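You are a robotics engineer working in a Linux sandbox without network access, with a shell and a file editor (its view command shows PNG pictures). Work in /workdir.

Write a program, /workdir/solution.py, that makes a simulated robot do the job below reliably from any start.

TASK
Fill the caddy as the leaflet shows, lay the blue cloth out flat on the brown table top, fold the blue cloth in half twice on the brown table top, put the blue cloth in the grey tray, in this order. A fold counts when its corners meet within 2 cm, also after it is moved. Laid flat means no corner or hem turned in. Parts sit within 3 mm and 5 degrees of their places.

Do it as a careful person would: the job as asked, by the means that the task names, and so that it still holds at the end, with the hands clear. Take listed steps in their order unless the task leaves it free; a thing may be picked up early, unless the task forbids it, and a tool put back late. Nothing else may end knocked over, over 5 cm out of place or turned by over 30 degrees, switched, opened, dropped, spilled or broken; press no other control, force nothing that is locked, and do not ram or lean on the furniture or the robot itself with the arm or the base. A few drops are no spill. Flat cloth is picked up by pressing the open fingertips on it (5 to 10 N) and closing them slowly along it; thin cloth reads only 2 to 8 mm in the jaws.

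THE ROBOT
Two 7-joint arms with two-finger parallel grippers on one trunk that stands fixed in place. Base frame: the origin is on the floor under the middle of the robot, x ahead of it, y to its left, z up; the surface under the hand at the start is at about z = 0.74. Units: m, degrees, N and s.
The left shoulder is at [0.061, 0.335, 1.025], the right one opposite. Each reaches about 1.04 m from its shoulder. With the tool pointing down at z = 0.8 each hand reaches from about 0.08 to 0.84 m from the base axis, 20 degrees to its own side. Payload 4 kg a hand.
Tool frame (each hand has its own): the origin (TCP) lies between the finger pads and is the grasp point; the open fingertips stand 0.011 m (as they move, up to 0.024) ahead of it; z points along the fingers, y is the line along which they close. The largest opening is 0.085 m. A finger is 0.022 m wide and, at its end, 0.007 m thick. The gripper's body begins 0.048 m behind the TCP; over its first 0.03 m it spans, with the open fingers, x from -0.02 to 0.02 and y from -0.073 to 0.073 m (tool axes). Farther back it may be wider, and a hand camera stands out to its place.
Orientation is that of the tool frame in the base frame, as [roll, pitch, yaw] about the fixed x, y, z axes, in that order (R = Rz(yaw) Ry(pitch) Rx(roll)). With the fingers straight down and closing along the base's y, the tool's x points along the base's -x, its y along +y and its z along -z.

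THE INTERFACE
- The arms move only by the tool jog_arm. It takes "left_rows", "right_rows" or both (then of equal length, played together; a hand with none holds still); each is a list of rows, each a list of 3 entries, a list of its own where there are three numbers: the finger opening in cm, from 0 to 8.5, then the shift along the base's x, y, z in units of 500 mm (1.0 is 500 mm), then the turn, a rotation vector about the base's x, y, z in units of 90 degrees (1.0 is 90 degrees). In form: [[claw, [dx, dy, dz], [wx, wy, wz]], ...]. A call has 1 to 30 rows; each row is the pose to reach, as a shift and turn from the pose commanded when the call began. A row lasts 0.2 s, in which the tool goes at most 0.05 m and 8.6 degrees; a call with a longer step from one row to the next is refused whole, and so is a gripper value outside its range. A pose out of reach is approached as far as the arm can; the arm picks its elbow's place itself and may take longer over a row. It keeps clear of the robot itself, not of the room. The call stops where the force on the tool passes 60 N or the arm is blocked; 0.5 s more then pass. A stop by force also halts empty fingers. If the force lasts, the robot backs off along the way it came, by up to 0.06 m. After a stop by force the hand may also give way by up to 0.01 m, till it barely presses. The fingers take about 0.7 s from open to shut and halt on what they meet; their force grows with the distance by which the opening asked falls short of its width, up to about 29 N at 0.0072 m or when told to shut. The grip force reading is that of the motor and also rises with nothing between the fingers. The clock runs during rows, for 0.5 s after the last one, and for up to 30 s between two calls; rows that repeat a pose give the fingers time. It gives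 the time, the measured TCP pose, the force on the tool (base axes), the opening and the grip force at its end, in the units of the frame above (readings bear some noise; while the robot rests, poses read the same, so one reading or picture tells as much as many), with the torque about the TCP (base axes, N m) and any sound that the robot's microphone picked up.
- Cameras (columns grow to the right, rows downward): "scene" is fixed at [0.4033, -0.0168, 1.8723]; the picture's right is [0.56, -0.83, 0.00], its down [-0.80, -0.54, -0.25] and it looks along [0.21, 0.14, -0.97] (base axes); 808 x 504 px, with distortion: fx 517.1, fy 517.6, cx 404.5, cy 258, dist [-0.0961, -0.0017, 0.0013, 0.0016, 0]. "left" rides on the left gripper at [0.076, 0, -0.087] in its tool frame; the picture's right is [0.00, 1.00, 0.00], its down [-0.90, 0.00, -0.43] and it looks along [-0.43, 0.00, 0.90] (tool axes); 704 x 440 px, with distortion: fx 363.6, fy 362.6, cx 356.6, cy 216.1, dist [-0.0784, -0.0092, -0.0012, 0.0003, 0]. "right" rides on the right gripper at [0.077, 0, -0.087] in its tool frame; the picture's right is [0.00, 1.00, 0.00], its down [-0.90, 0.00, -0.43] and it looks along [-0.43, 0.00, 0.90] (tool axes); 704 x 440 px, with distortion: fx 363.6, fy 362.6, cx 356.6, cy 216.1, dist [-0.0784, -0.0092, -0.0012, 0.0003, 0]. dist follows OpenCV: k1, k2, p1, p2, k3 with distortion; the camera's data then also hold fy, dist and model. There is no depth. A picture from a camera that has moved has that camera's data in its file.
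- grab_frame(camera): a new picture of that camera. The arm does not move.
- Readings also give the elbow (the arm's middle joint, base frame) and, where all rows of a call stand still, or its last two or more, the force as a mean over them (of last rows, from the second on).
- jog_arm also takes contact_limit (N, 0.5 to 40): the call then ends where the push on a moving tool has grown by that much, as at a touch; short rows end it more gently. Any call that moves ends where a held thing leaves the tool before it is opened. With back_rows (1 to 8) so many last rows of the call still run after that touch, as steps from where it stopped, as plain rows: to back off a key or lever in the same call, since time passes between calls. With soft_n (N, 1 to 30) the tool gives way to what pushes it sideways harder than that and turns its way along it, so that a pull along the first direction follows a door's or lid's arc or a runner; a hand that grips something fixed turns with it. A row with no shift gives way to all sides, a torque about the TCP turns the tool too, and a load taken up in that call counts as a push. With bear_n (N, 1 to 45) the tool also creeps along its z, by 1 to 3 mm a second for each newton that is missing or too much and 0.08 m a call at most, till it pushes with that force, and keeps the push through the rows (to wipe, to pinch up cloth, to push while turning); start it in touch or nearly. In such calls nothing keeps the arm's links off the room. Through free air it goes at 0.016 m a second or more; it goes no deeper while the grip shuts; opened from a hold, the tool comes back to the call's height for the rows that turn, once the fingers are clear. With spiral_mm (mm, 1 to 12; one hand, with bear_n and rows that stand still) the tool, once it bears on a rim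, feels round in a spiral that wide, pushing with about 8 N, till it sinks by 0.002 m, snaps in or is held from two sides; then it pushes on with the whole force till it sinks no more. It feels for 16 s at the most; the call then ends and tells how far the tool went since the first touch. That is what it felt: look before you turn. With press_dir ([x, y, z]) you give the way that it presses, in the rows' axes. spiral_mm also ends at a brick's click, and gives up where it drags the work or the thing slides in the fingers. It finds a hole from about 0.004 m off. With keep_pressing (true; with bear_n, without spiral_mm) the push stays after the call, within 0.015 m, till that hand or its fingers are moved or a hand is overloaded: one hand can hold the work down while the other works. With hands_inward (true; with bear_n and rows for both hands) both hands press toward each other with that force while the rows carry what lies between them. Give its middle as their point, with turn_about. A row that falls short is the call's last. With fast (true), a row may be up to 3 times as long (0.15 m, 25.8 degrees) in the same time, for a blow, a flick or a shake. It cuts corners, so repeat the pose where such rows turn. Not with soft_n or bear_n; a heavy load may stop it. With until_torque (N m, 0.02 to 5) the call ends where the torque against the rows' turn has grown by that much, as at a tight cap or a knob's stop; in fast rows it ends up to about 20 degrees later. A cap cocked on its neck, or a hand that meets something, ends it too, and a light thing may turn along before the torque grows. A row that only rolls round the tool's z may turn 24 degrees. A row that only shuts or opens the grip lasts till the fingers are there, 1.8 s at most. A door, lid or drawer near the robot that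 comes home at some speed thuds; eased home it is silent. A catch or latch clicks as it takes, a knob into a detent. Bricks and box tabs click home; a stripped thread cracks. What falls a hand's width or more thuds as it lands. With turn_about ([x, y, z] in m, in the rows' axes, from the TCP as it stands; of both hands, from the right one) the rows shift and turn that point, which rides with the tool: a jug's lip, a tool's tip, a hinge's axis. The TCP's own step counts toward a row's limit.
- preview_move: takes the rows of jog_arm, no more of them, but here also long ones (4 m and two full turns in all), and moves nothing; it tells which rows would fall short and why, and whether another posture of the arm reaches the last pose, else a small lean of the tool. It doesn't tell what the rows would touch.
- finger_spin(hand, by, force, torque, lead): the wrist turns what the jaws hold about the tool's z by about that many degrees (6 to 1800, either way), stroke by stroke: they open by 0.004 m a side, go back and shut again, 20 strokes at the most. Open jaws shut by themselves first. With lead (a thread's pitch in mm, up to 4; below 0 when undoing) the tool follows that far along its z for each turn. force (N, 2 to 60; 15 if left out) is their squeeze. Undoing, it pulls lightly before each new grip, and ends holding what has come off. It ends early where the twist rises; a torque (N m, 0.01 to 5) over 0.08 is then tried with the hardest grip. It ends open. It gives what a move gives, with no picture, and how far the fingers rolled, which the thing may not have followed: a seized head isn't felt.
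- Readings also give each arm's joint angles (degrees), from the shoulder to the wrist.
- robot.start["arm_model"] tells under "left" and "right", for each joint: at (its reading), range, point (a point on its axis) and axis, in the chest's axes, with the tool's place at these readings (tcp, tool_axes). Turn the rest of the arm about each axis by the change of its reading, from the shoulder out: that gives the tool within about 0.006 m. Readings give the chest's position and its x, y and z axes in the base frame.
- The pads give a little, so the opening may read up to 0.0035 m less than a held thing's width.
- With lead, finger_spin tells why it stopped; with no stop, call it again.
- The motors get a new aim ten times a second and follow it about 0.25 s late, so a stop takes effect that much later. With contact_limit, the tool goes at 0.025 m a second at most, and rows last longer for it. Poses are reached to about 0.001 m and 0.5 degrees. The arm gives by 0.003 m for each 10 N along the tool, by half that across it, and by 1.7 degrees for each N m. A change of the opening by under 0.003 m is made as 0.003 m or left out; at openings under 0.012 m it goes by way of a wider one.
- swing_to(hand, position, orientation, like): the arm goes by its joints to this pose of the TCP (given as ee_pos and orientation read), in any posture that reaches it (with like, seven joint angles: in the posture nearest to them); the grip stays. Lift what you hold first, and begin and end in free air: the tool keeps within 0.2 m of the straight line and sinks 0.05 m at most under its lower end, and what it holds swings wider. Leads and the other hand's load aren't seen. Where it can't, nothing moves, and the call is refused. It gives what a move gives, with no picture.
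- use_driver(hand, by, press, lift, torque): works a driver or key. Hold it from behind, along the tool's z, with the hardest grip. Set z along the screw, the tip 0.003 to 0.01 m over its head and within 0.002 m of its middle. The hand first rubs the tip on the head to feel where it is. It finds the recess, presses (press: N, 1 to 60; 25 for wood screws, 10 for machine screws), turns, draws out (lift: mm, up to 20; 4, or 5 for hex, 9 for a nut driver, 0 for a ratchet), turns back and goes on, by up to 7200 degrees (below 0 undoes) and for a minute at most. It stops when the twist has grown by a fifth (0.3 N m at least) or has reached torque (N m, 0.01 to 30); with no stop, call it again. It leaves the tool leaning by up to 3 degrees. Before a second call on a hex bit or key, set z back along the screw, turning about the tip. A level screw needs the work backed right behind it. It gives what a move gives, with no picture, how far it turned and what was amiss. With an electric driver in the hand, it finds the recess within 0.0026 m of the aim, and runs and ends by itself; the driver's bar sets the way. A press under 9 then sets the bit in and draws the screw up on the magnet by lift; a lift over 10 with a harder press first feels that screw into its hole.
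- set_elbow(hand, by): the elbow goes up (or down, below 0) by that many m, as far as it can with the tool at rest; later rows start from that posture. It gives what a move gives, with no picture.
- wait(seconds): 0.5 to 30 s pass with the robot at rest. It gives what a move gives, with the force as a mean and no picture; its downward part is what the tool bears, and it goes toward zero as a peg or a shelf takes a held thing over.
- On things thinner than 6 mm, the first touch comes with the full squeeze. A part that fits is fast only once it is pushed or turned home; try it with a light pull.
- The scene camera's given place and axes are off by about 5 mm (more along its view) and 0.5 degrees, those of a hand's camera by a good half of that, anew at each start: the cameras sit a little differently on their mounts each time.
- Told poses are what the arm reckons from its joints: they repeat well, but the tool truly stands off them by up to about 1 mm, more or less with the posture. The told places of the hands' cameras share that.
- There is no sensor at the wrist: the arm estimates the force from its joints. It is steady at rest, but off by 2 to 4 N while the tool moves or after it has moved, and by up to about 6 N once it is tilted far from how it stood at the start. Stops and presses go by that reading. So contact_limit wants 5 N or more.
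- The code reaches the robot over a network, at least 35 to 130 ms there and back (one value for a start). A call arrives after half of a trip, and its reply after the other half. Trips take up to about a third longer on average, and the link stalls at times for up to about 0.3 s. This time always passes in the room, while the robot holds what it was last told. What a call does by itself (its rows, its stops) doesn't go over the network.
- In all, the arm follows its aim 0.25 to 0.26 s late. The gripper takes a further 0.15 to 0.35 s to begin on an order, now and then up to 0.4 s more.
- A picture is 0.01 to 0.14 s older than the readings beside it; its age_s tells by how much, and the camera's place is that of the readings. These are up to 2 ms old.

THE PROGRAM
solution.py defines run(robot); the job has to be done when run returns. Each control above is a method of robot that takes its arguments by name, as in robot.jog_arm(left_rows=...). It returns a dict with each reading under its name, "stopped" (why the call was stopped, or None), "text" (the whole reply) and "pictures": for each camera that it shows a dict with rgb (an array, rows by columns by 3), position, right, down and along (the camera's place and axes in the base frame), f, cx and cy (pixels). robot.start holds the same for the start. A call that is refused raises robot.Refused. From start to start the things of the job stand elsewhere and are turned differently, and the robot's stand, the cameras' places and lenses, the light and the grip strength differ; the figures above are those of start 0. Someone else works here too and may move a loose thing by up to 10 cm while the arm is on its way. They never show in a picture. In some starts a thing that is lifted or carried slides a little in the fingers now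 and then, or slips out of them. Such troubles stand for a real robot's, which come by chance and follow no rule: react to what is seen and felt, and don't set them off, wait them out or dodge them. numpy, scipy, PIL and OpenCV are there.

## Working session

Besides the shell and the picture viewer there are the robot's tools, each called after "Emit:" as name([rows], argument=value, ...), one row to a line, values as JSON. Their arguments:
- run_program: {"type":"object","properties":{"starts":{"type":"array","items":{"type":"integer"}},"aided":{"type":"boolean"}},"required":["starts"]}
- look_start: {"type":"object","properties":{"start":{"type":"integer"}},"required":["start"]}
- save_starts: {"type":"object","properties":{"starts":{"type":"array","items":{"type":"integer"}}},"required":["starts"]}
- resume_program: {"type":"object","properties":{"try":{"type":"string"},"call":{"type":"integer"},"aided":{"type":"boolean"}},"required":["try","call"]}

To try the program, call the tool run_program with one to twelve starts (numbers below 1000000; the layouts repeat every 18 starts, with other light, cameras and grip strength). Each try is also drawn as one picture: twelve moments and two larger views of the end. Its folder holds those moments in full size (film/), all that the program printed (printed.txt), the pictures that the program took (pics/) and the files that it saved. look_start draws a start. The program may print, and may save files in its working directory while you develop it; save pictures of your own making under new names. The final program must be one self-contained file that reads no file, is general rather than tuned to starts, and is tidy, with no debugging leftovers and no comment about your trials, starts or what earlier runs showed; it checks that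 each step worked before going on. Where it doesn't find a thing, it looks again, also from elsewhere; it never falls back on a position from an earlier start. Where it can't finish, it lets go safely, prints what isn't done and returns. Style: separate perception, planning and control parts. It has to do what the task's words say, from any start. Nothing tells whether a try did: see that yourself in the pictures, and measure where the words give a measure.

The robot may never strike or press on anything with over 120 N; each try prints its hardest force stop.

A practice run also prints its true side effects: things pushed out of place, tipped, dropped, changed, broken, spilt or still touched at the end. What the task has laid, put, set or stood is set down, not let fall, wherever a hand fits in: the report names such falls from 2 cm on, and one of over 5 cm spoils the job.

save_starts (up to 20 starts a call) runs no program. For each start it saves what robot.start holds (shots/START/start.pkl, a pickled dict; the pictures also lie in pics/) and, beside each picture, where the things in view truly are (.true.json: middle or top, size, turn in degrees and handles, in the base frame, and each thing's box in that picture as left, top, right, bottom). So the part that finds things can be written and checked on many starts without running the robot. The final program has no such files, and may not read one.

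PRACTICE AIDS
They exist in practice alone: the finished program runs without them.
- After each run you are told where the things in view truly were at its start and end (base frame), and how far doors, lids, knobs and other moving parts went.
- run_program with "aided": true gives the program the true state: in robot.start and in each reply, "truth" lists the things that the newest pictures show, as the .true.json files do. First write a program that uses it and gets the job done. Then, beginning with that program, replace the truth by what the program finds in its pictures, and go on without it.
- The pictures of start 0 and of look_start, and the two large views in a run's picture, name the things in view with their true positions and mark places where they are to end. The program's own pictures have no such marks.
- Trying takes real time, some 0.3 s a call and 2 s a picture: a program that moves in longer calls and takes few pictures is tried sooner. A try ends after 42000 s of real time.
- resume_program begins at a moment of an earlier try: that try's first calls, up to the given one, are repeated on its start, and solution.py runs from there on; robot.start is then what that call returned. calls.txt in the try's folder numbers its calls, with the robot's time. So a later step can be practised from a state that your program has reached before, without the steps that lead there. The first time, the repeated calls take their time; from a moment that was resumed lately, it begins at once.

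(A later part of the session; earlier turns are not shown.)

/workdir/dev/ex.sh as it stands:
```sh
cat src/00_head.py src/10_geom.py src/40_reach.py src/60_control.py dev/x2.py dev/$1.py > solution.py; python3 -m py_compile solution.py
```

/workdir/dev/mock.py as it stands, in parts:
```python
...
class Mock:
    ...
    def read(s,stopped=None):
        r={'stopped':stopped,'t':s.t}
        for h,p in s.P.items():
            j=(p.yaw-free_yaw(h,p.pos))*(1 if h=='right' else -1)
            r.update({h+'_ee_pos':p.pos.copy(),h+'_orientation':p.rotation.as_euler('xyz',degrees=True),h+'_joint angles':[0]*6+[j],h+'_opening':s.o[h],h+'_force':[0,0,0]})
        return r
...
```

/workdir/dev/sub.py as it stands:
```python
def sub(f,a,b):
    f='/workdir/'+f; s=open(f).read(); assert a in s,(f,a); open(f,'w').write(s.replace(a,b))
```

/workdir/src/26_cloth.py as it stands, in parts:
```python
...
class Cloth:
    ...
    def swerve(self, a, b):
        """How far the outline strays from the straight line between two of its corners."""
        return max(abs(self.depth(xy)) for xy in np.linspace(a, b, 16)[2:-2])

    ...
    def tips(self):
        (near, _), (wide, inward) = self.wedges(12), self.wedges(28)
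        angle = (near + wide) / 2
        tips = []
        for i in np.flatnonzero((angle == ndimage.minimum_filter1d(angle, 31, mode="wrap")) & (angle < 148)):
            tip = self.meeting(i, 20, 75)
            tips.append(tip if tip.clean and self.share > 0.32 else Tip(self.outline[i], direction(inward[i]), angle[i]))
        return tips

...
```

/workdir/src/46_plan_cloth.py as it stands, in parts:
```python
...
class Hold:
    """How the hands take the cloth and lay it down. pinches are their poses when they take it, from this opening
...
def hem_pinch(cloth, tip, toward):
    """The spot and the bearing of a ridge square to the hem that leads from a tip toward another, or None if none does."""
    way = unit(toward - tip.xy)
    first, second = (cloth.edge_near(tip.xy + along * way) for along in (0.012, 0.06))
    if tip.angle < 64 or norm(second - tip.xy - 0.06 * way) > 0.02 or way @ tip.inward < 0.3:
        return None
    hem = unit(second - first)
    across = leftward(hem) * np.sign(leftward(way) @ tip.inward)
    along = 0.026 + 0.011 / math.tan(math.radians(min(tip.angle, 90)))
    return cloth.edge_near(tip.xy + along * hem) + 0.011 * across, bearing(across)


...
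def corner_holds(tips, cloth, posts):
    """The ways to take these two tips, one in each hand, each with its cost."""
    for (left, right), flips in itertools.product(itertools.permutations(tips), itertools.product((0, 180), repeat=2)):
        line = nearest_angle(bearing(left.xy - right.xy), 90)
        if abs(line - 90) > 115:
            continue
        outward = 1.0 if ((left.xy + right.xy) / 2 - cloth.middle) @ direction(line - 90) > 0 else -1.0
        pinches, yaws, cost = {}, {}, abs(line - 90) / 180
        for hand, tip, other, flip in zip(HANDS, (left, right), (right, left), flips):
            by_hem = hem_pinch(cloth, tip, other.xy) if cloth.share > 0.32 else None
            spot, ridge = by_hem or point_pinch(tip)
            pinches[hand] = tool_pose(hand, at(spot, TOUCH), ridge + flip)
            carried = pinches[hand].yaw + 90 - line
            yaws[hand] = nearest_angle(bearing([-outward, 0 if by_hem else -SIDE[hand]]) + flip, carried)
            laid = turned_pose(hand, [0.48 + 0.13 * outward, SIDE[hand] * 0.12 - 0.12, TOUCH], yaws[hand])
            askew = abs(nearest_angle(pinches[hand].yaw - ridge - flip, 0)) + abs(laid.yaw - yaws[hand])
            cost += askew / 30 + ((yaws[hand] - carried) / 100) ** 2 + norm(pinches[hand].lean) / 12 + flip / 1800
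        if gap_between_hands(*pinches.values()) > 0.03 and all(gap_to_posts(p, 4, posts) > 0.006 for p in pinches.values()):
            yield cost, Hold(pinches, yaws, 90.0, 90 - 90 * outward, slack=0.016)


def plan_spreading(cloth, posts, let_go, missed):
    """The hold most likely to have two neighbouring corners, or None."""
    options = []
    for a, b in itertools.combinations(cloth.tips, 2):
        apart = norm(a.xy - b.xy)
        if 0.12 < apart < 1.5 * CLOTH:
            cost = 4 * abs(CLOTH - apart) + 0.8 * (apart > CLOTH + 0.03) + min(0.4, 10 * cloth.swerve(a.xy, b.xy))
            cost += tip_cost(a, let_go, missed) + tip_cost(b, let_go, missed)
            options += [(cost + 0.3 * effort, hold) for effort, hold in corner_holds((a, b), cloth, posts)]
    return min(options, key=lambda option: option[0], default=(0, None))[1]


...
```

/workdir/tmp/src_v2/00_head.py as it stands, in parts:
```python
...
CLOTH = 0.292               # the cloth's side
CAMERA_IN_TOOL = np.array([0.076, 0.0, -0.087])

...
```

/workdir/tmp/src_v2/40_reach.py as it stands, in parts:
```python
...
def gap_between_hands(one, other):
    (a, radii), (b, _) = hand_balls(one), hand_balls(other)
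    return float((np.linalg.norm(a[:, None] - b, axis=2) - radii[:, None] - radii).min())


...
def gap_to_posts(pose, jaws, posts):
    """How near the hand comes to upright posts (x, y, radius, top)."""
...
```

```bash
cd /workdir; cat src/40_reach.py src/44_plan_table.py src/60_control.py src/82_tray_job.py
```

```text
# ---------------------------------------------------------------- planning: reach and clearance

# Balls (tool frame, radius) that wrap the knuckles, the camera, the gripper's body and the wrist.
HAND_BALLS = np.array([[0, -0.04, -0.04, 0.022], [0, 0.04, -0.04, 0.022], [0.08, -0.028, -0.1, 0.024],
                       [0.08, 0.028, -0.1, 0.024], [0, 0, -0.1, 0.046], [0, 0, -0.2, 0.048], [0, 0, -0.3, 0.052]])


def free_yaw(hand, xy):
    """The yaw at which the last wrist joint stands in the middle of its range."""
    return bearing(np.asarray(xy)[:2] - SHOULDER[hand][:2]) - 180.0


def reach_margin(hand, pose):
    """Roughly how far (m) the pose lies inside what the arm can do with its elbow up and ahead."""
    along = pose.rotation.apply([0, 0, 1.0])
    wrist = pose.pos - HAND_LENGTH * along - SHOULDER[hand]
    span = norm(wrist)
    if not 0.26 < span < 0.71:
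        return min(span - 0.26, 0.71 - span)
    out = wrist / span
    up = unit(np.array([0, 0, 1.0]) - out[2] * out)
    ahead = (UPPER_ARM ** 2 - FOREARM ** 2 + span ** 2) / (2 * span)
    elbow = ahead * out + math.sqrt(UPPER_ARM ** 2 - ahead ** 2) * up
    bend = math.degrees(math.acos(np.clip(unit(wrist - elbow) @ along, -1, 1)))
    return min(span - 0.26, 0.71 - span, (112 - bend) * 0.003, elbow[:2] @ unit(wrist[:2]) - 0.09)


def within_reach(hand, pose):
    """The pose, leant away from the shoulder or toward it as far as the arm needs."""
    outward = unit(pose.xy - SHOULDER[hand][:2])
    best = (-math.inf, pose)
    for extra in sorted(range(-24, 42), key=abs):
        leant = replace(pose, lean=tuple(np.add(pose.lean, extra * outward)))
        margin = reach_margin(hand, leant)
        if margin > 0:
            return leant
        best = max(best, (margin, leant), key=lambda option: option[0])
    return best[1]


def turned_pose(hand, pos, yaw):
    """Fingers down at pos, turned toward this yaw as far as the wrist goes."""
    middle = free_yaw(hand, pos)
    return within_reach(hand, Pose(np.array(pos, float), float(np.clip(yaw, middle - WRIST_TURN, middle + WRIST_TURN))))


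def tool_pose(hand, pos, yaw, period=360.0):
    """As turned_pose, for a yaw that may be reached either way round."""
    return turned_pose(hand, pos, nearest_angle(yaw, free_yaw(hand, pos), period))


def hand_balls(pose):
    return pose.pos + pose.rotation.apply(HAND_BALLS[:, :3]), HAND_BALLS[:, 3]


def gap_between_hands(one, other):
    (a, radii), (b, _) = hand_balls(one), hand_balls(other)
    return float((np.linalg.norm(a[:, None] - b, axis=2) - radii[:, None] - radii).min())


def kept_apart(poses, least=0.26):
    """The poses, moved apart if need be, so that two hands can turn without their cameras meeting."""
    span = poses["left"].xy - poses["right"].xy if len(poses) == 2 else [least, 0]
    extra = max(0.0, least - norm(span)) / 2 * unit(span)
    return {h: turned_pose(h, pose.shifted(SIDE[h] * extra).pos, pose.yaw) if extra.any() else pose for h, pose in poses.items()}


def travel_paths(starts, goals, over):
    """Up to the height over, across and down to the goals."""
    rise, arrive = ({h: within_reach(h, p.at_height(over)) if over > p.pos[2] else p for h, p in poses.items()}
                    for poses in (starts, goals))
    halfway = {h: rise[h].toward(arrive[h], 0.5) for h in goals}
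    halfway = {h: turned_pose(h, p.pos, p.yaw) for h, p in halfway.items()}
    return {h: [stage[h] for stage in (rise, kept_apart(rise), kept_apart(halfway), kept_apart(arrive), arrive, goals)] for h in goals}


def gap_to_posts(pose, jaws, posts):
    """How near the hand comes to upright posts (x, y, radius, top)."""
    if not len(posts):
        return math.inf
    posts = np.asarray(posts, float)
    fingers = np.array([[0, side * (jaws / 200 + 0.005), z] for side in (-1, 1) for z in (0.01, -0.015)])
    knuckles = np.array([[0, side * (jaws / 200 + 0.012), -0.04] for side in (-1, 1)])
    centres = pose.pos + pose.rotation.apply(np.vstack([fingers, knuckles, HAND_BALLS[:, :3]]))
    radii = np.r_[[0.012] * 4, [0.02] * 2, HAND_BALLS[:, 3]]
    beside = np.linalg.norm(centres[:, None, :2] - posts[:, :2], axis=2) - posts[:, 2]
    above = np.maximum(centres[:, 2:] - posts[:, 3], 0)
    return float((np.hypot(np.maximum(beside, 0), above) - radii[:, None]).min())


# ---------------------------------------------------------------- planning: room on the table

SURVEYS = ((0.53, (0.56, 0.34, 0.12)), (0.45, (0.14, 0.3, 0.46, 0.62)), (0.62, (0.52, 0.38, 0.24, 0.12)))
RESTING = {h: tool_pose(h, [0.45, 0.38 * SIDE[h], 1.05], -180 + 60 * SIDE[h]) for h in HANDS}
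WORK_DEPTH = 0.345


@dataclass(frozen=True)
class WorkArea:
    """The bare stretch of table on which the cloth is worked."""
    near: float
    right: float
    left: float

    def middle(self, width):
        """Where to lay a cloth of this width, with room for the hands beside it."""
        low, high = self.right + width / 2 + 0.045, self.left - width / 2 - 0.1
        return np.array([self.near + 0.155, np.clip(0.0, low, high) if low < high else (2 * low + high) / 3])


def obstacles(bare, grid, caddy, tray, cloth):
    """The cells that are not free, once the tray and the cloth are left out."""
    taken = (bare < 1) & (np.abs(tray.local(grid.xy)).max(2) > TRAY / 2 + 0.022)
    under_cloth = np.zeros(grid.shape, np.uint8)
    cv2.fillPoly(under_cloth, [np.int32((cloth.outline - grid.low) / grid.pitch)[:, ::-1]], 1)
    taken &= ndimage.distance_transform_edt(under_cloth == 0) * grid.pitch > 0.03
    labels, _ = ndimage.label(taken)
    taken &= np.bincount(labels.ravel())[labels] >= 7
    return taken | np.all(np.abs(caddy.local(grid.xy)) < CADDY_SIZE / 2, 2)


def plan_work_area(taken, grid, edge):
    """The widest free strip along the table's near edge."""
    near = max(edge + 0.022, 0.33)
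    x, y = grid.xy[:, 0, 0], grid.xy[0, :, 1]
    free = largest_patch(~taken[(x > near + 0.005) & (x < near + CLOTH + 0.03)].any(0))
    return WorkArea(near, float(y[free].min()), float(y[free].max()))


def plan_parking(taken, grid, area, tray):
    """A place for the tray beyond the work area, with the most room round it and near its own."""
    x = area.near + WORK_DEPTH + TRAY / 2
    room = ndimage.distance_transform_cdt(~taken, "chessboard")[round((x - grid.low[0]) / grid.pitch)] * grid.pitch
    y = grid.xy[0, :, 1]
    return Placed(np.array([x, y[np.argmax(np.minimum(room, TRAY / 2 + 0.04) - 0.15 * np.abs(y - tray.xy[1]))]]), 0.0)


def toward_home(parked, home, cloth):
    """The place nearest its own to which the tray slides without meeting the cloth."""
    place = parked
    for share in np.linspace(0, 1, 21):
        trial = Placed(parked.xy + share * (home.xy - parked.xy), parked.yaw + share * nearest_angle(home.yaw - parked.yaw, 0, 90))
        if np.abs(trial.local(cloth.outline)).max(1).min() < TRAY / 2 + 0.028:
            break
        place = trial
    return place


def free_spot(bare, grid, near, room=0.075):
    """A bare place with this much room round it, as close to near as there is one."""
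    clearance = np.minimum(ndimage.distance_transform_edt(bare > 0) * grid.pitch, room)
    best = np.argmax(clearance - 0.1 * np.linalg.norm(grid.xy - near, axis=2))
    return grid.xy.reshape(-1, 2)[best]


def rim_pose(tray):
    """The right hand astride the middle of the tray's near rim."""
    return tool_pose("right", at(tray.point([-TRAY / 2 + 0.002, 0]), TRAY_RIM + 0.009), tray.yaw - 270)


def tray_view_poses(tray):
    x = min(tray.xy[0] - 0.04, 0.62)
    return [tool_pose("right", [x, tray.xy[1] + aside, 1.07], yaw) for aside, yaw in ((0.1, -90), (-0.1, -270))]


# ---------------------------------------------------------------- control

class Arms:
    """Moves both arms along poses and keeps their latest readings."""

    def __init__(self, robot):
        self.robot = robot
        self.reading = robot.start
        self.jaws = {h: min(OPEN, 100 * self.opening(h)) if self.opening(h) > 0.012 else 0.0 for h in HANDS}

    def pose(self, hand):
        pos = self.reading[hand + "_ee_pos"]
        rotation = Rotation.from_euler("xyz", self.reading[hand + "_orientation"], degrees=True)
        last_joint = self.reading[hand + "_joint angles"][6]
        return pose_of(pos, rotation, free_yaw(hand, pos) + (last_joint if hand == "right" else -last_joint))

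    def opening(self, hand):
        return self.reading[hand + "_opening"]

    def holds(self, hand):
        return self.opening(hand) - self.jaws[hand] / 100 > 0.0011

    def force(self, hand):
        return np.array(self.reading[hand + "_force"])

    def jog(self, rows, **options):
        """One call; rows gives each hand's (pose, jaws) row by row. Returns why it stopped."""
        arguments = {}
        for hand, steps in rows.items():
            now = self.pose(hand)
            back = now.rotation.inv()
            arguments[hand + "_rows"] = [[float(jaws), ((pose.pos - now.pos) / 0.5).tolist(),
                                          ((pose.rotation * back).as_rotvec(degrees=True) / 90).tolist()]
                                         for pose, jaws in steps]
            self.jaws[hand] = steps[-1][1]
        self.reading = self.robot.jog_arm(**arguments, **options)
        return self.reading["stopped"]

    def follow(self, paths, jaws=None, step=0.04, turn=8.0, hold=0, **options):
        """Takes the hands through their waypoints in step with each other. Returns why it stopped."""
        jaws = {h: self.jaws[h] if jaws is None else jaws for h in paths}
        legs = max(map(len, paths.values()))
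        paths = {h: [self.pose(h), *p] + [p[-1]] * (legs - len(p)) for h, p in paths.items()}
        rows = {h: [] for h in paths}
        for i in range(legs):
            length = max(max(norm(p[i + 1].pos - p[i].pos) / step, p[i].turn_to(p[i + 1]) / turn) for p in paths.values())
            count = math.ceil(max(length, 1e-6 * (i == 0)))
            for h, p in paths.items():
                rows[h] += [p[i].toward(p[i + 1], (k + 1) / count) for k in range(count)]
        rows = {h: r + r[-1:] * hold for h, r in rows.items()}
        total, done = max(map(len, rows.values())), 0
        while done < total:
            end = min(total, done + 30)
            for h, r in rows.items():
                now = self.pose(h)
                end = next((k for k in range(done + 1, end) if now.turn_to(r[k]) > 170), end)
            stopped = self.jog({h: [(p, jaws[h]) for p in r[done:end]] for h, r in rows.items()}, **options)
            if stopped:
                return stopped
            for h, r in rows.items():
                if norm(r[end - 1].pos - self.pose(h).pos) > 0.012 or r[end - 1].turn_to(self.pose(h)) > 5:
                    return f"the {h} arm fell short"
            done = end
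        return None

    def go(self, paths, **options):
        """As follow, for moves that have to arrive."""
        stopped = self.follow(paths, **options)
        if stopped:
            raise Trouble(stopped)

    def set_jaws(self, hands, jaws):
        self.jog({h: [(self.pose(h), jaws)] for h in hands})

    def travel(self, goals, jaws=None, over=0.0):
        """A quick move through free air, first up to the height over."""
        self.go(travel_paths({h: self.pose(h) for h in goals}, goals, over), jaws=jaws, step=0.08, turn=20, fast=True, hold=1)

    def let_go(self):
        """Sets down whatever the hands hold, and lifts them clear."""
        for hand in HANDS:
            if self.holds(hand):
                self.follow({hand: [self.pose(hand).at_height(TOUCH)]}, step=0.02, contact_limit=6)
            if self.pose(hand).pos[2] < 0.89:
                self.set_jaws([hand], min(OPEN, max(self.jaws[hand], 100 * self.opening(hand) + 1.0, 3.0)))
                self.follow({hand: [self.pose(hand).at_height(0.9)]})
        self.set_jaws(HANDS, OPEN)

    def lower(self, hand, pose, step=0.004):
        """Moves gently toward the pose till something is touched. Returns how far above it the hand stopped."""
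        stopped = self.follow({hand: [pose]}, step=step, contact_limit=5.5)
        if stopped and "left the tool" in stopped:
            raise Trouble(stopped)
        return self.pose(hand).pos[2] - pose.pos[2]

    def bear(self, slides, openings, push):
        """Presses the fingertips down, then goes through these openings while each hand slides so far."""
        openings = [openings[0]] * 2 + list(openings)
        shares = [0.0] * 2 + list(np.linspace(0, 1, len(openings) - 2))
        # A hair's shift from row to row keeps the rows from waiting for the fingers.
        self.jog({h: [(self.pose(h).shifted(share * np.asarray(slide) + [0.00015 * (k % 2), 0]), jaws)
                      for k, (share, jaws) in enumerate(zip(shares, openings))] for h, slide in slides.items()}, bear_n=push)

    def rise(self, hands, by):
        return self.follow({h: [self.pose(h).shifted([0, 0, by])] for h in hands}, step=0.025)


class Eyes:
    """Takes pictures with the hands' cameras."""

    def __init__(self, arms):
        self.arms = arms
        self.mounts = {h: None for h in HANDS}

    def picture(self, hand):
        return self.arms.robot.grab_frame(camera=hand)["pictures"][hand]

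    def view(self, hand, picture):
        mount = self.mounts[hand]
        return View(picture, np.zeros(6) if mount is None else mount, self.arms.opening(hand))

    def look(self, hand):
        return self.view(hand, self.picture(hand))

    def survey(self, hands=HANDS, attempt=0):
        """Views of the whole table from high up; each attempt looks from elsewhere.
        The first one with open fingers also finds how the cameras sit."""
        x, ys = SURVEYS[attempt % len(SURVEYS)]
        pictures = {h: [] for h in hands}
        for y in ys:
            self.arms.travel({h: tool_pose(h, [x, SIDE[h] * y, 1.07], -90 * SIDE[h]) for h in hands}, over=1.04)
            for h in hands:
                pictures[h].append(self.picture(h))
        for h in hands:
            if self.mounts[h] is None and self.arms.jaws[h] == OPEN:
                self.mounts[h] = find_mount(pictures[h], self.arms.pose(h), self.arms.opening(h))
        return [self.view(h, picture) for h in hands for picture in pictures[h]]

    def search(self, what, find, hands=HANDS, views=None):
        """What find makes of a survey, looking again from elsewhere till it finds something."""
        for attempt in range(len(SURVEYS)):
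            found = find(self.survey(hands, attempt) if attempt or not views else views)
            if found is not None:
                return found
        raise Trouble(f"the {what} is not to be seen")


# ---------------------------------------------------------------- the job: the tray

class TrayWork:
    """Slides the tray by its near rim: out of the cloth's way, and back to its own place."""

    def __init__(self, arms, eyes, views):
        self.arms, self.eyes = arms, eyes
        self.home = self.place = eyes.search("tray", lambda seen: find_tray(seen, TABLE_GRID), views=views)

    def look(self):
        grid = Grid(self.place.xy - 0.3, self.place.xy + 0.3, 0.002)
        views = []
        for pose in tray_view_poses(self.place):
            self.arms.travel({"right": pose}, OPEN, over=0.95)
            views.append(self.eyes.look("right"))
        self.place = find_tray(views, grid) or self.eyes.search("tray", lambda seen: find_tray(seen, TABLE_GRID))

    def is_at(self, goal):
        return norm(self.place.xy - goal.xy) < 0.015 and abs(nearest_angle(self.place.yaw - goal.yaw, 0, 90)) < 6

    def slide_to(self, goal):
        self.arms.travel({"left": RESTING["left"]}, over=0.95)
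        for _ in range(4):
            self.look()
            if self.is_at(goal):
                return
            start = rim_pose(self.place)
            end = rim_pose(Placed(goal.xy, nearest_angle(goal.yaw, self.place.yaw, 90)))
            self.arms.travel({"right": start.at_height(0.82)}, 3.2, over=0.9)
            if not self.arms.follow({"right": [start]}, step=0.015, contact_limit=8):
                self.arms.set_jaws(["right"], 0.0)
                if self.arms.opening("right") > 0.0012:
                    self.arms.follow({"right": [end]}, step=0.025, turn=4)
                    self.place = goal
                self.arms.set_jaws(["right"], 2.0)
            self.arms.go({"right": [self.arms.pose("right").at_height(0.84)]})
        raise Trouble("the tray won't slide to its place")
```

```bash
cd /workdir; cat dev/h0.py dev/r0.py dev/t24.py dev/mk.sh dev/passes.py
```

```text
def diag():
    c=corners(); return f"D{norm(c[0]-c[2])*1e3:.0f},{norm(c[1]-c[3])*1e3:.0f} S{[round(norm(c[k]-c[k-3])*1e3) for k in range(4)]}".replace(', ',',')
def metrics(c): return f"sh {c.share:.2f}"+(f" L{(c.lengths*1e3).round().astype(int).tolist()} d{(c.diagonals*1e3).round().astype(int).tolist()} g{[(round(k.gap*1e3),round(k.angle)) for k in c.corners]} sw{[round(c.swerve(*s)*1e3) for s in c.sides]}".replace(', ',',') if all(k.gap<.04 and abs(k.angle-90)<32 for k in c.corners) else '')
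_look=ClothHands.look
def look(self):
    c=_look(self); SPY.say('LOOK '+metrics(c)+' '+(diag() if c.share>.8 else pairs()),[]); return c
ClothHands.look=look
def rel(h):
    c=corners(); p=arms.pose(h); d=np.linalg.norm(c-p.pos,axis=1); k=int(np.argmin(d))
    if d[k]>.09: return f"{h[0]}:{[round(p.rotation.inv().apply(q-p.pos)[1]*1e3) for q in c]}o{arms.opening(h)*1e3:.1f}".replace(' ','')
    return f"{h[0]}:c{k}{(p.rotation.inv().apply(c[k]-p.pos)*1e3).round().astype(int).tolist()}o{arms.opening(h)*1e3:.1f}y{p.yaw:.0f}".replace(' ','')
def after(cls,name,pics=False):
    f=getattr(cls,name)
    def g(self,*a,**k):
        r=f(self,*a,**k); hs=[h for h in HANDS if arms.jaws[h]==0 and arms.pose(h).pos[2]<1.045]
        log(' ',name,f'#{SPY.n}',f'{r:.3f}' if isinstance(r,float) else '',*[rel(h) for h in hs],pairs())
        if pics: snap(hs)
        return r
    setattr(cls,name,g)
after(ClothHands,'take',True); after(ClothHands,'stretch'); after(ClothHands,'lay',True)
spyfn('plan_work_area',lambda r,*a:r); spyfn('plan_pull',lambda r,c,d,by,p:f'{d} {by*1e3:.0f}')
_job=do_job
def do_job(a,e,to_do):
    global arms,eyes; arms,eyes=a,e; _job(a,e,to_do); SPY.say('END '+pairs(),[])
_real=run
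def run(robot):
    global SPY; SPY=Spy(robot); _real(SPY)
def resume(robot,area,ml,mr):
    begin(robot); eyes.mounts={'left':np.array(ml)/1000,'right':np.array(mr)/1000}
    log('mount left',np.array(ml)); log('mount right',np.array(mr))
    if 'blue cloth' not in SPY.T: eyes.look('right')
    return ClothHands(arms,eyes,WorkArea(*area),SPY.T['blue cloth']['centre'][:2])
exec(open('/workdir/dev/mock.py').read()); sys.path.insert(0,'dev'); import vis
ims=[]
for f in sys.argv[1:]:
    c=stored(f); v,T,R=vw(f); C=np.array(T['blue cloth']['own_corners']); h=plan_spreading(c,[],[],[])
    g=Grid(c.middle-.24,c.middle+.24,.0016); im=np.ascontiguousarray(v.sample(v.rgb,g.level(.745))[::-1,::-1,::-1].astype(np.uint8)); px=lambda q:(int((c.middle[1]+.24-q[1])/.0016),int((c.middle[0]+.24-q[0])/.0016))
    for k,q in enumerate(C): cv2.putText(im,str(k),tuple(np.add(px(q),(-3,4))),0,.4,(0,0,255),1)
    for n,p in (h.pinches.items() if h else []):
        for s in(-1,1): cv2.polylines(im,[np.array([px(p.pos+p.rotation.apply([x,s*y,0])) for x,y in((-.011,.019),(.011,.019),(.011,.026),(-.011,.026))])],True,(0,255,255) if n=='left' else (0,255,0))
    cv2.putText(im,f"{f[14:21]} {c.share:.2f} {'open' if lies_open(c) else ''} {'flat' if lies_flat(c) else ''}",(2,12),0,.42,(255,255,255)); ims.append(im)
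    m=Mock(); a=Arms(m); H=ClothHands(a,None,WorkArea(.33,-.4,.15),c.middle); S=Spreading(H,[]); m.taut=.23
    try: S.hang_anew(c)
    except Exception as e: print(f,repr(e))
cv2.imwrite('tmp/a.png',vis.grid(ims,6))
#!/bin/sh
# mk.sh NAME... : dev build
cd /workdir; F=""; for n in "$@"; do F="$F dev/$n.py"; done
cat src/*.py dev/hook.py dev/xl.py $F dev/tail.py > solution.py; python3 dev/names.py solution.py
# montage of the cloth looks of runs: passes.py out half res run_dirs...
exec(open('/workdir/dev/lib.py').read()); sys.path.insert(0,'dev'); import vis,re
def looks(d):
    fs=sorted(glob.glob(d+'/p*_look.pkl')); out=[]
    for a,b in zip(fs,fs[1:]):
        na,nb=(int(os.path.basename(f)[1:4]) for f in(a,b))
        if nb==na+1 and os.path.basename(a)[4]=='l' and os.path.basename(b)[4]=='r': out.append((a,b))
    return out
def cell(a,b,half=0.2,res=0.002,which=0):
    (va,_,_),(vb,T,_)=vw(a),vw(b); V=[va,vb]; t=T['blue cloth']; c0=np.array(t['centre'][:2]); d=os.path.dirname(a)
    g=Grid(c0-half,c0+half,res); im=np.ascontiguousarray(V[which].sample(V[which].rgb,g.level(0.745))[::-1,::-1,::-1].astype(np.uint8))
    px=lambda q:(int((c0[1]+half-q[1])/res),int((c0[0]+half-q[0])/res))
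    nxt=[f for f in sorted(glob.glob(d+'/p*.pkl')) if f>b][:2]
    for f in nxt:
        if 'snap' in f and int(f.split('/p')[-1][:3])<int(b.split('/p')[-1][:3])+11:
            h='left' if f.split('/p')[-1][3]=='l' else 'right'; cv2.circle(im,px(load(f)[2][h+'_ee_pos']),4,(0,255,255) if h=='left' else (0,255,0),1)
    for k,q in enumerate(t['own_corners']): cv2.putText(im,str(k),tuple(np.add(px(q),(-3,4))),0,0.38,(0,0,255),1)
    cv2.putText(im,f"{d.split('start')[-1]}#{os.path.basename(a)[1:4]} {t['lies_open']}",(2,10),0,0.38,(0,255,255),1)
    return im
if __name__=='__main__':
    half,res=float(sys.argv[2]),float(sys.argv[3])
    rows=[[cell(a,b,half,res) for a,b in looks(d)[:int(os.environ.get('N',9))]] for d in sys.argv[4:]]; n=max(map(len,rows)); Z=np.zeros((10,10,3),np.uint8)
    cv2.imwrite(sys.argv[1],vis.grid([c for r in rows for c in r+[Z]*(n-len(r))],n))
```

```bash
cd /workdir; cat dev/sub.py; python3 - <<'E'
exec(open('dev/sub.py').read())
f='src/46_plan_cloth.py'
sub(f,'''        if gap_between_hands(*pinches.values()) > 0.03 and all(gap_to_posts(p, 4, posts) > 0.006 for p in pinches.values()):
            yield cost, Hold(pinches, yaws, 90.0, 90 - 90 * outward, slack=0.016)''','''        gap = gap_between_hands(*pinches.values())
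        if gap > 0.03 and all(gap_to_posts(p, 4, posts) > 0.006 for p in pinches.values()):
            yield cost, Hold(pinches, yaws, 90.0, 90 - 90 * outward, slack=min(0.016, (gap - 0.03) / 2))''')
sub(f,'''+ 0.8 * (apart > CLOTH + 0.03) + min(0.4, 10 * cloth.swerve(a.xy, b.xy))
''','''+ 0.8 * (apart > CLOTH + 0.03)
            cost += min(0.4, 10 * cloth.swerve(a.xy, b.xy)) if cloth.share > HEAPED else 0.0
''')
sub(f,"if cloth.share > 0.32 else None","if cloth.share > HEAPED else None")
sub(f,"along = 0.026 + 0.011","along = 0.028 + 0.011")
sub('src/26_cloth.py',"self.share > 0.32","self.share > HEAPED")
sub('src/00_head.py',"CAMERA_IN_TOOL","HEAPED = 0.32               # a cloth that covers less than this share of its size is a heap\nCAMERA_IN_TOOL")
E
sh dev/mk.sh h0; cat dev/hook.py dev/xl.py dev/tail.py; cat src/80_caddy_job.py
```

```text
def sub(f,a,b):
    f='/workdir/'+f; s=open(f).read(); assert a in s,(f,a); open(f,'w').write(s.replace(a,b))

# ================= dev hooks
import pickle, time
def log(*a):
    with open('log.txt','a') as f: f.write(' '.join(map(str,a))+'\n')
class Spy:
    def __init__(s,robot):
        s.r=robot; s.start=robot.start; s.Refused=robot.Refused; s.T={}; s.n=0; s.t0=time.time(); s.last=robot.start; s.upd(robot.start); s.k=0
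    def upd(s,r):
        for t in r.get('truth',[]): s.T[t['name']]=t
    def __getattr__(s,name):
        def call(**kw):
            r=getattr(s.r,name)(**kw); s.n+=1; s.upd(r)
            if 'left_ee_pos' in r: s.last=r
            if name=='grab_frame':
                import sys; f=sys._getframe(1); names=[]
                while f and len(names)<4:
                    if f.f_code.co_name not in('picture','<listcomp>','<dictcomp>','g'): names.append(f.f_code.co_name)
                    f=f.f_back
                cam=kw['camera']; s.k+=1; tag=names[1] if names[0]=='look' and len(names)>1 else names[0]
                pickle.dump((r['pictures'][cam],dict(s.T),{k:v for k,v in s.last.items() if k not in('pictures','truth')}),open(f'p{s.n:03d}{cam[0]}_{tag}.pkl','wb'))
            elif r.get('stopped') and 'as much as was asked' not in r['stopped']: log('  STOP',s.n,str(r['stopped'])[:110])
            return r
        return call
    def say(s,tag,hs=HANDS,cloth=True):
        L=s.last; t=s.T.get('blue cloth')
        log(tag,f"#{s.n} t{L['t']:.0f} rt{time.time()-s.t0:.0f}",*[f"|{h[0]} {(np.array(L[h+'_ee_pos'])*1000).round().astype(int).tolist()} F{np.round(L[h+'_force']).astype(int).tolist()} o{L[h+'_opening']*1000:.1f}".replace(', ',',') for h in hs],
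            *([str((np.array(t['own_corners'])*1000-[0,0,740]).round().astype(int).tolist()).replace(' ',''),t.get('lies_open')] if t and cloth else []))
def trace(cls,name,hs=HANDS,cloth=True):
    f=getattr(cls,name)
    def g(self,*a,**k):
        try: r=f(self,*a,**k)
        except Trouble as e: SPY.say(name+' TROUBLE '+str(e),hs,cloth); raise
        SPY.say(name+(' -> '+str(np.round(r,3)) if isinstance(r,(float,bool,np.bool_)) else ''),hs,cloth); return r
    setattr(cls,name,g)
_print=print
def print(*a): log('PRINT',*a)
def _wrap_survey(f):
    def survey(self,*a,**k):
        had={h:self.mounts[h] is None for h in HANDS}; r=f(self,*a,**k)
        for h in HANDS:
            if had[h] and self.mounts[h] is not None: log('mount',h,(self.mounts[h]*1000).round(2))
        return r
    return survey
Eyes.survey=_wrap_survey(Eyes.survey)
def spyfn(name,fmt):
    f=globals()[name]
    def g(*a,**k):
        r=f(*a,**k); log('  ',name,fmt(r,*a)); return r
    globals()[name]=g
arms=eyes=None
def corners(): return np.array(SPY.T['blue cloth']['own_corners'])
def pairs():
    c=corners(); return ' '.join(f'{i}{j}:{norm(c[i]-c[j])*1e3:.0f}' for i,j in itertools.combinations(range(4),2) if norm(c[i]-c[j])<0.08)
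def begin(robot):
    global SPY,arms,eyes; SPY=Spy(robot); arms=Arms(SPY); eyes=Eyes(arms); return arms,eyes
def look(tag='look',z=1.06):
    c=SPY.T['blue cloth']['centre']; arms.travel({h:tool_pose(h,[c[0],c[1]+SIDE[h]*.13,z],-90*SIDE[h]) for h in HANDS},OPEN,over=0.9)
    for h in HANDS: eyes.look(h)
    SPY.say('LOOK '+tag+' '+pairs(),[])
def snap(hs=HANDS):
    for h in hs: eyes.look(h)
def press_pinch(P,w,push,steps=2,lift=0.015):
    arms.follow({h:[p.at_height(TOUCH+0.003)] for h,p in P.items()},step=0.015)
    arms.bear({h:[w,w,w]+list(np.linspace(w,0,steps+1)[1:]) for h in P},push); SPY.say('shut',list(P),False)
    arms.follow({h:[arms.pose(h).shifted([0,0,lift])] for h in P}); SPY.say('pinched',list(P))
def lay(H,end,way,across,wd,yaws,lean=0,step=.02):
    def pp(back,z): return {h:Pose(at(end-way*back+SIDE[h]*wd/2*across,TOUCH+z),yaws[h],tuple(-SIDE[h]*lean*across)) for h in HANDS}
    st=[pp(H+.08,H+.02),pp(H+.05,H-.005),pp(H-.01,H-.035),pp(.03,.022),pp(0,.004)]
    arms.go({h:[st[0][h]] for h in HANDS},step=0.03); SPY.say('hang')
    arms.go({h:[s[h] for s in st[1:]] for h in HANDS},step=step); SPY.say('laid '+pairs())
def release(w=1.5):
    arms.set_jaws(HANDS,w); arms.go({h:[arms.pose(h).shifted([0,0,.05])] for h in HANDS},step=.025); SPY.say('released '+pairs())
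def skew(tag,ps=((0,2),(0,3))):
    c=corners()[:,:2]; a,b=arms.pose('left'),arms.pose('right'); u=unit(a.xy-b.xy); v=leftward(u); L=np.column_stack([(c-b.xy)@u,np.abs((c-b.xy)@v)])*1e3
    log('   SKEW',tag,[(L[i]-L[j]).round().astype(int).tolist() for i,j in ps],'tq',[np.round(SPY.last[h+'_torque'],2).tolist() for h in HANDS])
def pinch2(P,w,push,steps=4,slide=None,lift=0.012,pre=3):
    """slide: hand -> xy shift over the closing"""
    arms.follow({h:[p.at_height(TOUCH+0.003)] for h,p in P.items()},step=0.015)
    ops=[w]*pre+list(np.linspace(w,0,steps+1)[1:]); sh=[0]*pre+list(np.linspace(0,1,steps+1)[1:]); slide=slide or {}
    arms.jog({h:[(arms.pose(h).shifted([0.00015*(k%2)]).shifted(f*np.array(slide.get(h,(0,0)))),o) for k,(o,f) in enumerate(zip(ops,sh))] for h in P},bear_n=push); SPY.say('shut',list(P),False)
    if lift: arms.follow({h:[arms.pose(h).shifted([0,0,lift])] for h in P}); SPY.say('pinched',list(P))
def iron(sw,pin_xy,a,b,gap=.0035,step=.012):
    pn='left' if sw=='right' else 'right'; u=unit(np.subtract(b,a)); best=None
    for y1 in (90,-90):
        for y2 in range(0,360,30):
            S=tool_pose(sw,at(a,TOUCH),bearing(u)+y1); Pn=tool_pose(pn,at(pin_xy,TOUCH),y2)
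            sc=min(gap_between_hands(S,Pn),.04)-abs(nearest_angle(S.yaw-bearing(u)-y1,0))/200-(abs(S.yaw-free_yaw(sw,a))+abs(Pn.yaw-free_yaw(pn,pin_xy)))/20000
            if best is None or sc>best[0]: best=(sc,S,Pn)
    _,S,Pn=best
    arms.travel({sw:S.at_height(.79),pn:Pn.at_height(.79)},0.0,over=.84)
    arms.follow({sw:[S.at_height(TOUCH+.004)],pn:[Pn.at_height(TOUCH+.002)]},step=.015)
    arms.jog({pn:[(arms.pose(pn),0.0)]*3},bear_n=14,keep_pressing=True); SPY.say('pin',HANDS,False)
    p=arms.pose(sw).at_height(TOUCH+gap); arms.follow({sw:[p,p.shifted(np.subtract(b,a)*.65)]},step=step); SPY.say('half')
    arms.follow({sw:[p.shifted(np.subtract(b,a))]},step=step); SPY.say('swiped')
    arms.go({h:[arms.pose(h).shifted([0,0,.04])] for h in HANDS})
def pin_and(sw,pin_xy,a,u):
    pn='left' if sw=='right' else 'right'; best=None
    for y1 in (90,-90):
        for y2 in range(0,360,30):
            S=tool_pose(sw,at(a,TOUCH),bearing(u)+y1); Pn=tool_pose(pn,at(pin_xy,TOUCH),y2)
            sc=min(gap_between_hands(S,Pn),.04)-abs(nearest_angle(S.yaw-bearing(u)-y1,0))/200-(abs(S.yaw-free_yaw(sw,a))+abs(Pn.yaw-free_yaw(pn,pin_xy)))/20000
            if best is None or sc>best[0]: best=(sc,S,Pn)
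    _,S,Pn=best
    arms.travel({sw:S.at_height(.79),pn:Pn.at_height(.79)},0.0,over=.84)
    arms.follow({sw:[S.at_height(TOUCH+.008)],pn:[Pn.at_height(TOUCH+.002)]},step=.015)
    arms.jog({pn:[(arms.pose(pn),0.0)]*3},bear_n=10,keep_pressing=True); return S
_run=run
def run(robot):
    try: _run(robot)
    except Exception:
        import traceback; log(traceback.format_exc()[-900:])
# ---------------------------------------------------------------- the job: the caddy

class CaddyWork:
    """Puts the parts into the caddy with the left hand, in the leaflet's order."""

    HAND = "left"
    NUDGES = np.array([(0, 0), (0, 0), (1, 0), (-1, 0), (0, 1), (0, -1), (1, 1), (-1, -1), (1, -1), (-1, 1)]) * 0.0014

    def __init__(self, arms, eyes):
        self.arms, self.eyes = arms, eyes
        self.caddy, self.loose, self.seated, self.views = None, {}, [], []

    def fill(self, views):
        self.scan(views)
        for part in PARTS:
            for attempt in itertools.count(1):
                try:
                    self.put(part)
                    break
                except Trouble as trouble:
                    if attempt == 6:
                        raise Trouble(f"the {part.name} is not in the caddy: {trouble}")
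                    print(f"{part.name}: {trouble}; looking again")
                    self.arms.let_go()
                    self.scan(self.eyes.survey([self.HAND], attempt - 1))
        return self.caddy

    def scan(self, views):
        """Finds the caddy and the parts that are not in it."""
        self.views = views
        self.locate_caddy(views)
        self.loose = {part: find_part(views, part, TABLE_GRID) for part in PARTS if part not in self.seated}

    def locate_caddy(self, views=None):
        like = self.caddy.yaw if self.seated else None
        self.caddy = self.eyes.search("caddy", lambda seen: find_caddy(seen, TABLE_GRID, self.in_caddy(), like), [self.HAND], views)

    def hole(self, part):
        return at(self.caddy.point([part.place, 0]), CADDY_FLOOR)

    def in_caddy(self):
        return [(part, Stance(self.hole(part))) for part in self.seated]

    def posts(self, but=None):
        standing = [(p, s) for p, s in [*self.loose.items(), *self.in_caddy()] if p != but and s and s.upright]
        return [post for part, stance in standing for post in part_posts(part, stance.foot)]

    def put(self, part):
        if self.loose[part] is None:
            self.loose[part] = self.eyes.search(part.name, lambda seen: find_part(seen, part, TABLE_GRID), [self.HAND])
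        if not self.loose[part].upright:
            self.stand_up(part)
        grip = self.pick(part)
        self.insert(part, *self.aim(part, grip))
        self.check_seat(part)

    def close_look(self, part, pose):
        """Looks at a loose part from this pose. Returns whether it is still where it was thought to be."""
        self.arms.travel({self.HAND: pose}, OPEN, over=0.9)
        view, before = self.eyes.look(self.HAND), self.loose[part]
        found = find_part([view], part, Grid(before.foot[:2] - 0.16, before.foot[:2] + 0.16, 0.002))
        stance, share = max((refine_part([view], part, guess) for guess in (found, before) if guess),
                            key=lambda fit: fit[1] + 0.2 * (fit[0].upright == (found or before).upright))
        if share < (0.33 if found else 0.45):
            raise Trouble("it is not where it was")
        self.loose[part] = right_way_round(view, part, stance)
        moved = stance.foot - before.foot + part.height / 2 * (stance.axis - before.axis)
        return norm(moved) < 0.015 and stance.upright == before.upright

    def clasp(self, part, path):
        self.arms.go({self.HAND: path}, jaws=wide_jaws(part), step=0.025)
        self.arms.set_jaws([self.HAND], 200 * part.radius - part.squeeze)
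        if self.arms.opening(self.HAND) < 2 * part.radius - 0.004:
            raise Trouble("the fingers closed on nothing")

    def release(self, part):
        pose = self.arms.pose(self.HAND)
        self.arms.set_jaws([self.HAND], release_jaws(part, pose, self.posts(part)))
        self.arms.go({self.HAND: [pose.at_height(0.89)]})

    def pick(self, part):
        for _ in range(4):
            foot, others = self.loose[part].foot, self.posts(part)
            grip, yaw = plan_grip(self.HAND, part, foot, self.hole(part), self.caddy, others + caddy_posts(self.caddy), others)
            if self.close_look(part, grip.pose(foot + [0, 0, 0.135 - grip.height], yaw)):
                foot = self.loose[part].foot
                self.clasp(part, [grip.pose(foot + [0, 0, 0.13 - grip.height], yaw), grip.pose(foot, yaw)])
                return grip
            if not self.loose[part].upright:
                break
        raise Trouble("it does not stay where it is")

    def aim(self, part, grip):
        """Holds the part over its hole and measures both. Returns the grip as it now is, and the yaw."""
        for _ in range(4):
            hole = self.hole(part)
            _, yaw = best_yaw(self.HAND, grip, hole, wide_jaws(part), self.posts(part), self.caddy.yaw + 180)
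            self.arms.travel({self.HAND: grip.pose(at(hole, CARRY), yaw)}, over=CARRY + grip.height + 0.012)
            view, held = self.eyes.look(self.HAND), grip.stance(self.arms.pose(self.HAND))
            slide, match = slide_of(view, part, held)
            if match > 0.8 and slide > 0.0065:
                grip = replace(grip, height=grip.height + slide)
                held = grip.stance(self.arms.pose(self.HAND))
            if grip.height > part.height + 0.008:
                self.set_down(part, grip, self.loose[part].foot)
                raise Trouble("it has slid down in the fingers")
            caddy, share = refine_caddy([view], self.caddy, [*self.in_caddy(), (part, held)])
            if share > 0.6 and norm(caddy.xy - self.caddy.xy) < 0.012:
                self.caddy = caddy
                return grip, yaw
            self.locate_caddy()
        self.set_down(part, grip, self.loose[part].foot)
        raise Trouble("its hole is not to be seen")

    def insert(self, part, grip, yaw):
        """Lowers the part into its hole. Where it meets the rim, it is lifted and tried a hair aside."""
        for count, nudge in enumerate(self.NUDGES):
            if count == 1:
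                grip, yaw = self.aim(part, grip)
            hole = self.hole(part) + at(Placed(np.zeros(2), yaw).way(nudge), 0)
            self.arms.go({self.HAND: [grip.pose(at(hole, CADDY_TOP + 0.016), yaw)]}, step=0.03)
            if self.arms.lower(self.HAND, grip.pose(hole - 0.01 * UP, yaw)) < 0.01 + 0.014:
                self.release(part)
                return
            self.arms.go({self.HAND: [self.arms.pose(self.HAND).shifted([0, 0, 0.016])]})
        self.set_down(part, grip, self.loose[part].foot)
        raise Trouble("it does not go into its hole")

    def check_seat(self, part):
        self.arms.set_jaws([self.HAND], OPEN)
        view, hole = self.eyes.look(self.HAND), self.hole(part)
        stance, share = refine_part([view], part, Stance(hole))
        if share < 0.33 or norm(stance.foot - hole) > 0.005:
            raise Trouble("it does not stand in its hole")
        self.seated.append(part)
        del self.loose[part]

    def set_down(self, part, grip, foot):
        """Stands the held part on the table."""
        _, yaw = best_yaw(self.HAND, grip, foot, wide_jaws(part), self.posts(part) + caddy_posts(self.caddy))
        self.arms.travel({self.HAND: grip.pose(foot + 0.04 * UP, yaw)}, over=CARRY + grip.height)
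        self.arms.lower(self.HAND, grip.pose(foot - 0.012 * UP, yaw))
        self.release(part)
        self.loose[part] = Stance(at(foot, TABLE))

    def stand_up(self, part):
        """Stands a fallen part up: it is taken with the hand leaning toward its top, and put down leaning
        the other way. If the arm can't take it so, it is first laid on a free spot where it can."""
        spot = free_spot(bare_table(self.views, TABLE_GRID), TABLE_GRID, SHOULDER[self.HAND][:2] + [0.5, -0.12])
        for _ in range(7):
            if self.loose[part].upright:
                return
            above = plan_taking_level(self.HAND, part, self.loose[part]).at_height(0.87)
            if not self.close_look(part, within_reach(self.HAND, above)):
                continue
            stance, posts = self.loose[part], self.posts(part) + caddy_posts(self.caddy)
            pose, grip = plan_raising(self.HAND, part, stance, posts) or (plan_taking_level(self.HAND, part, stance), None)
            self.clasp(part, [pose.at_height(0.88), pose])
            if grip:
                self.arms.go({self.HAND: [pose.at_height(CARRY + grip.height)]})
                self.set_down(part, grip, at(spot, TABLE))
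                return
            laid = plan_relaying(self.HAND, part, spot, posts)
            goal = tool_pose(self.HAND, at(spot, pose.pos[2]), pose.yaw + bearing(laid.axis) - bearing(stance.axis))
            self.arms.travel({self.HAND: goal.shifted([0, 0, 0.012])}, over=0.89)
            self.arms.lower(self.HAND, goal.shifted([0, 0, -0.003]))
            self.release(part)
            self.loose[part] = laid
        raise Trouble("it can't be stood up")
```

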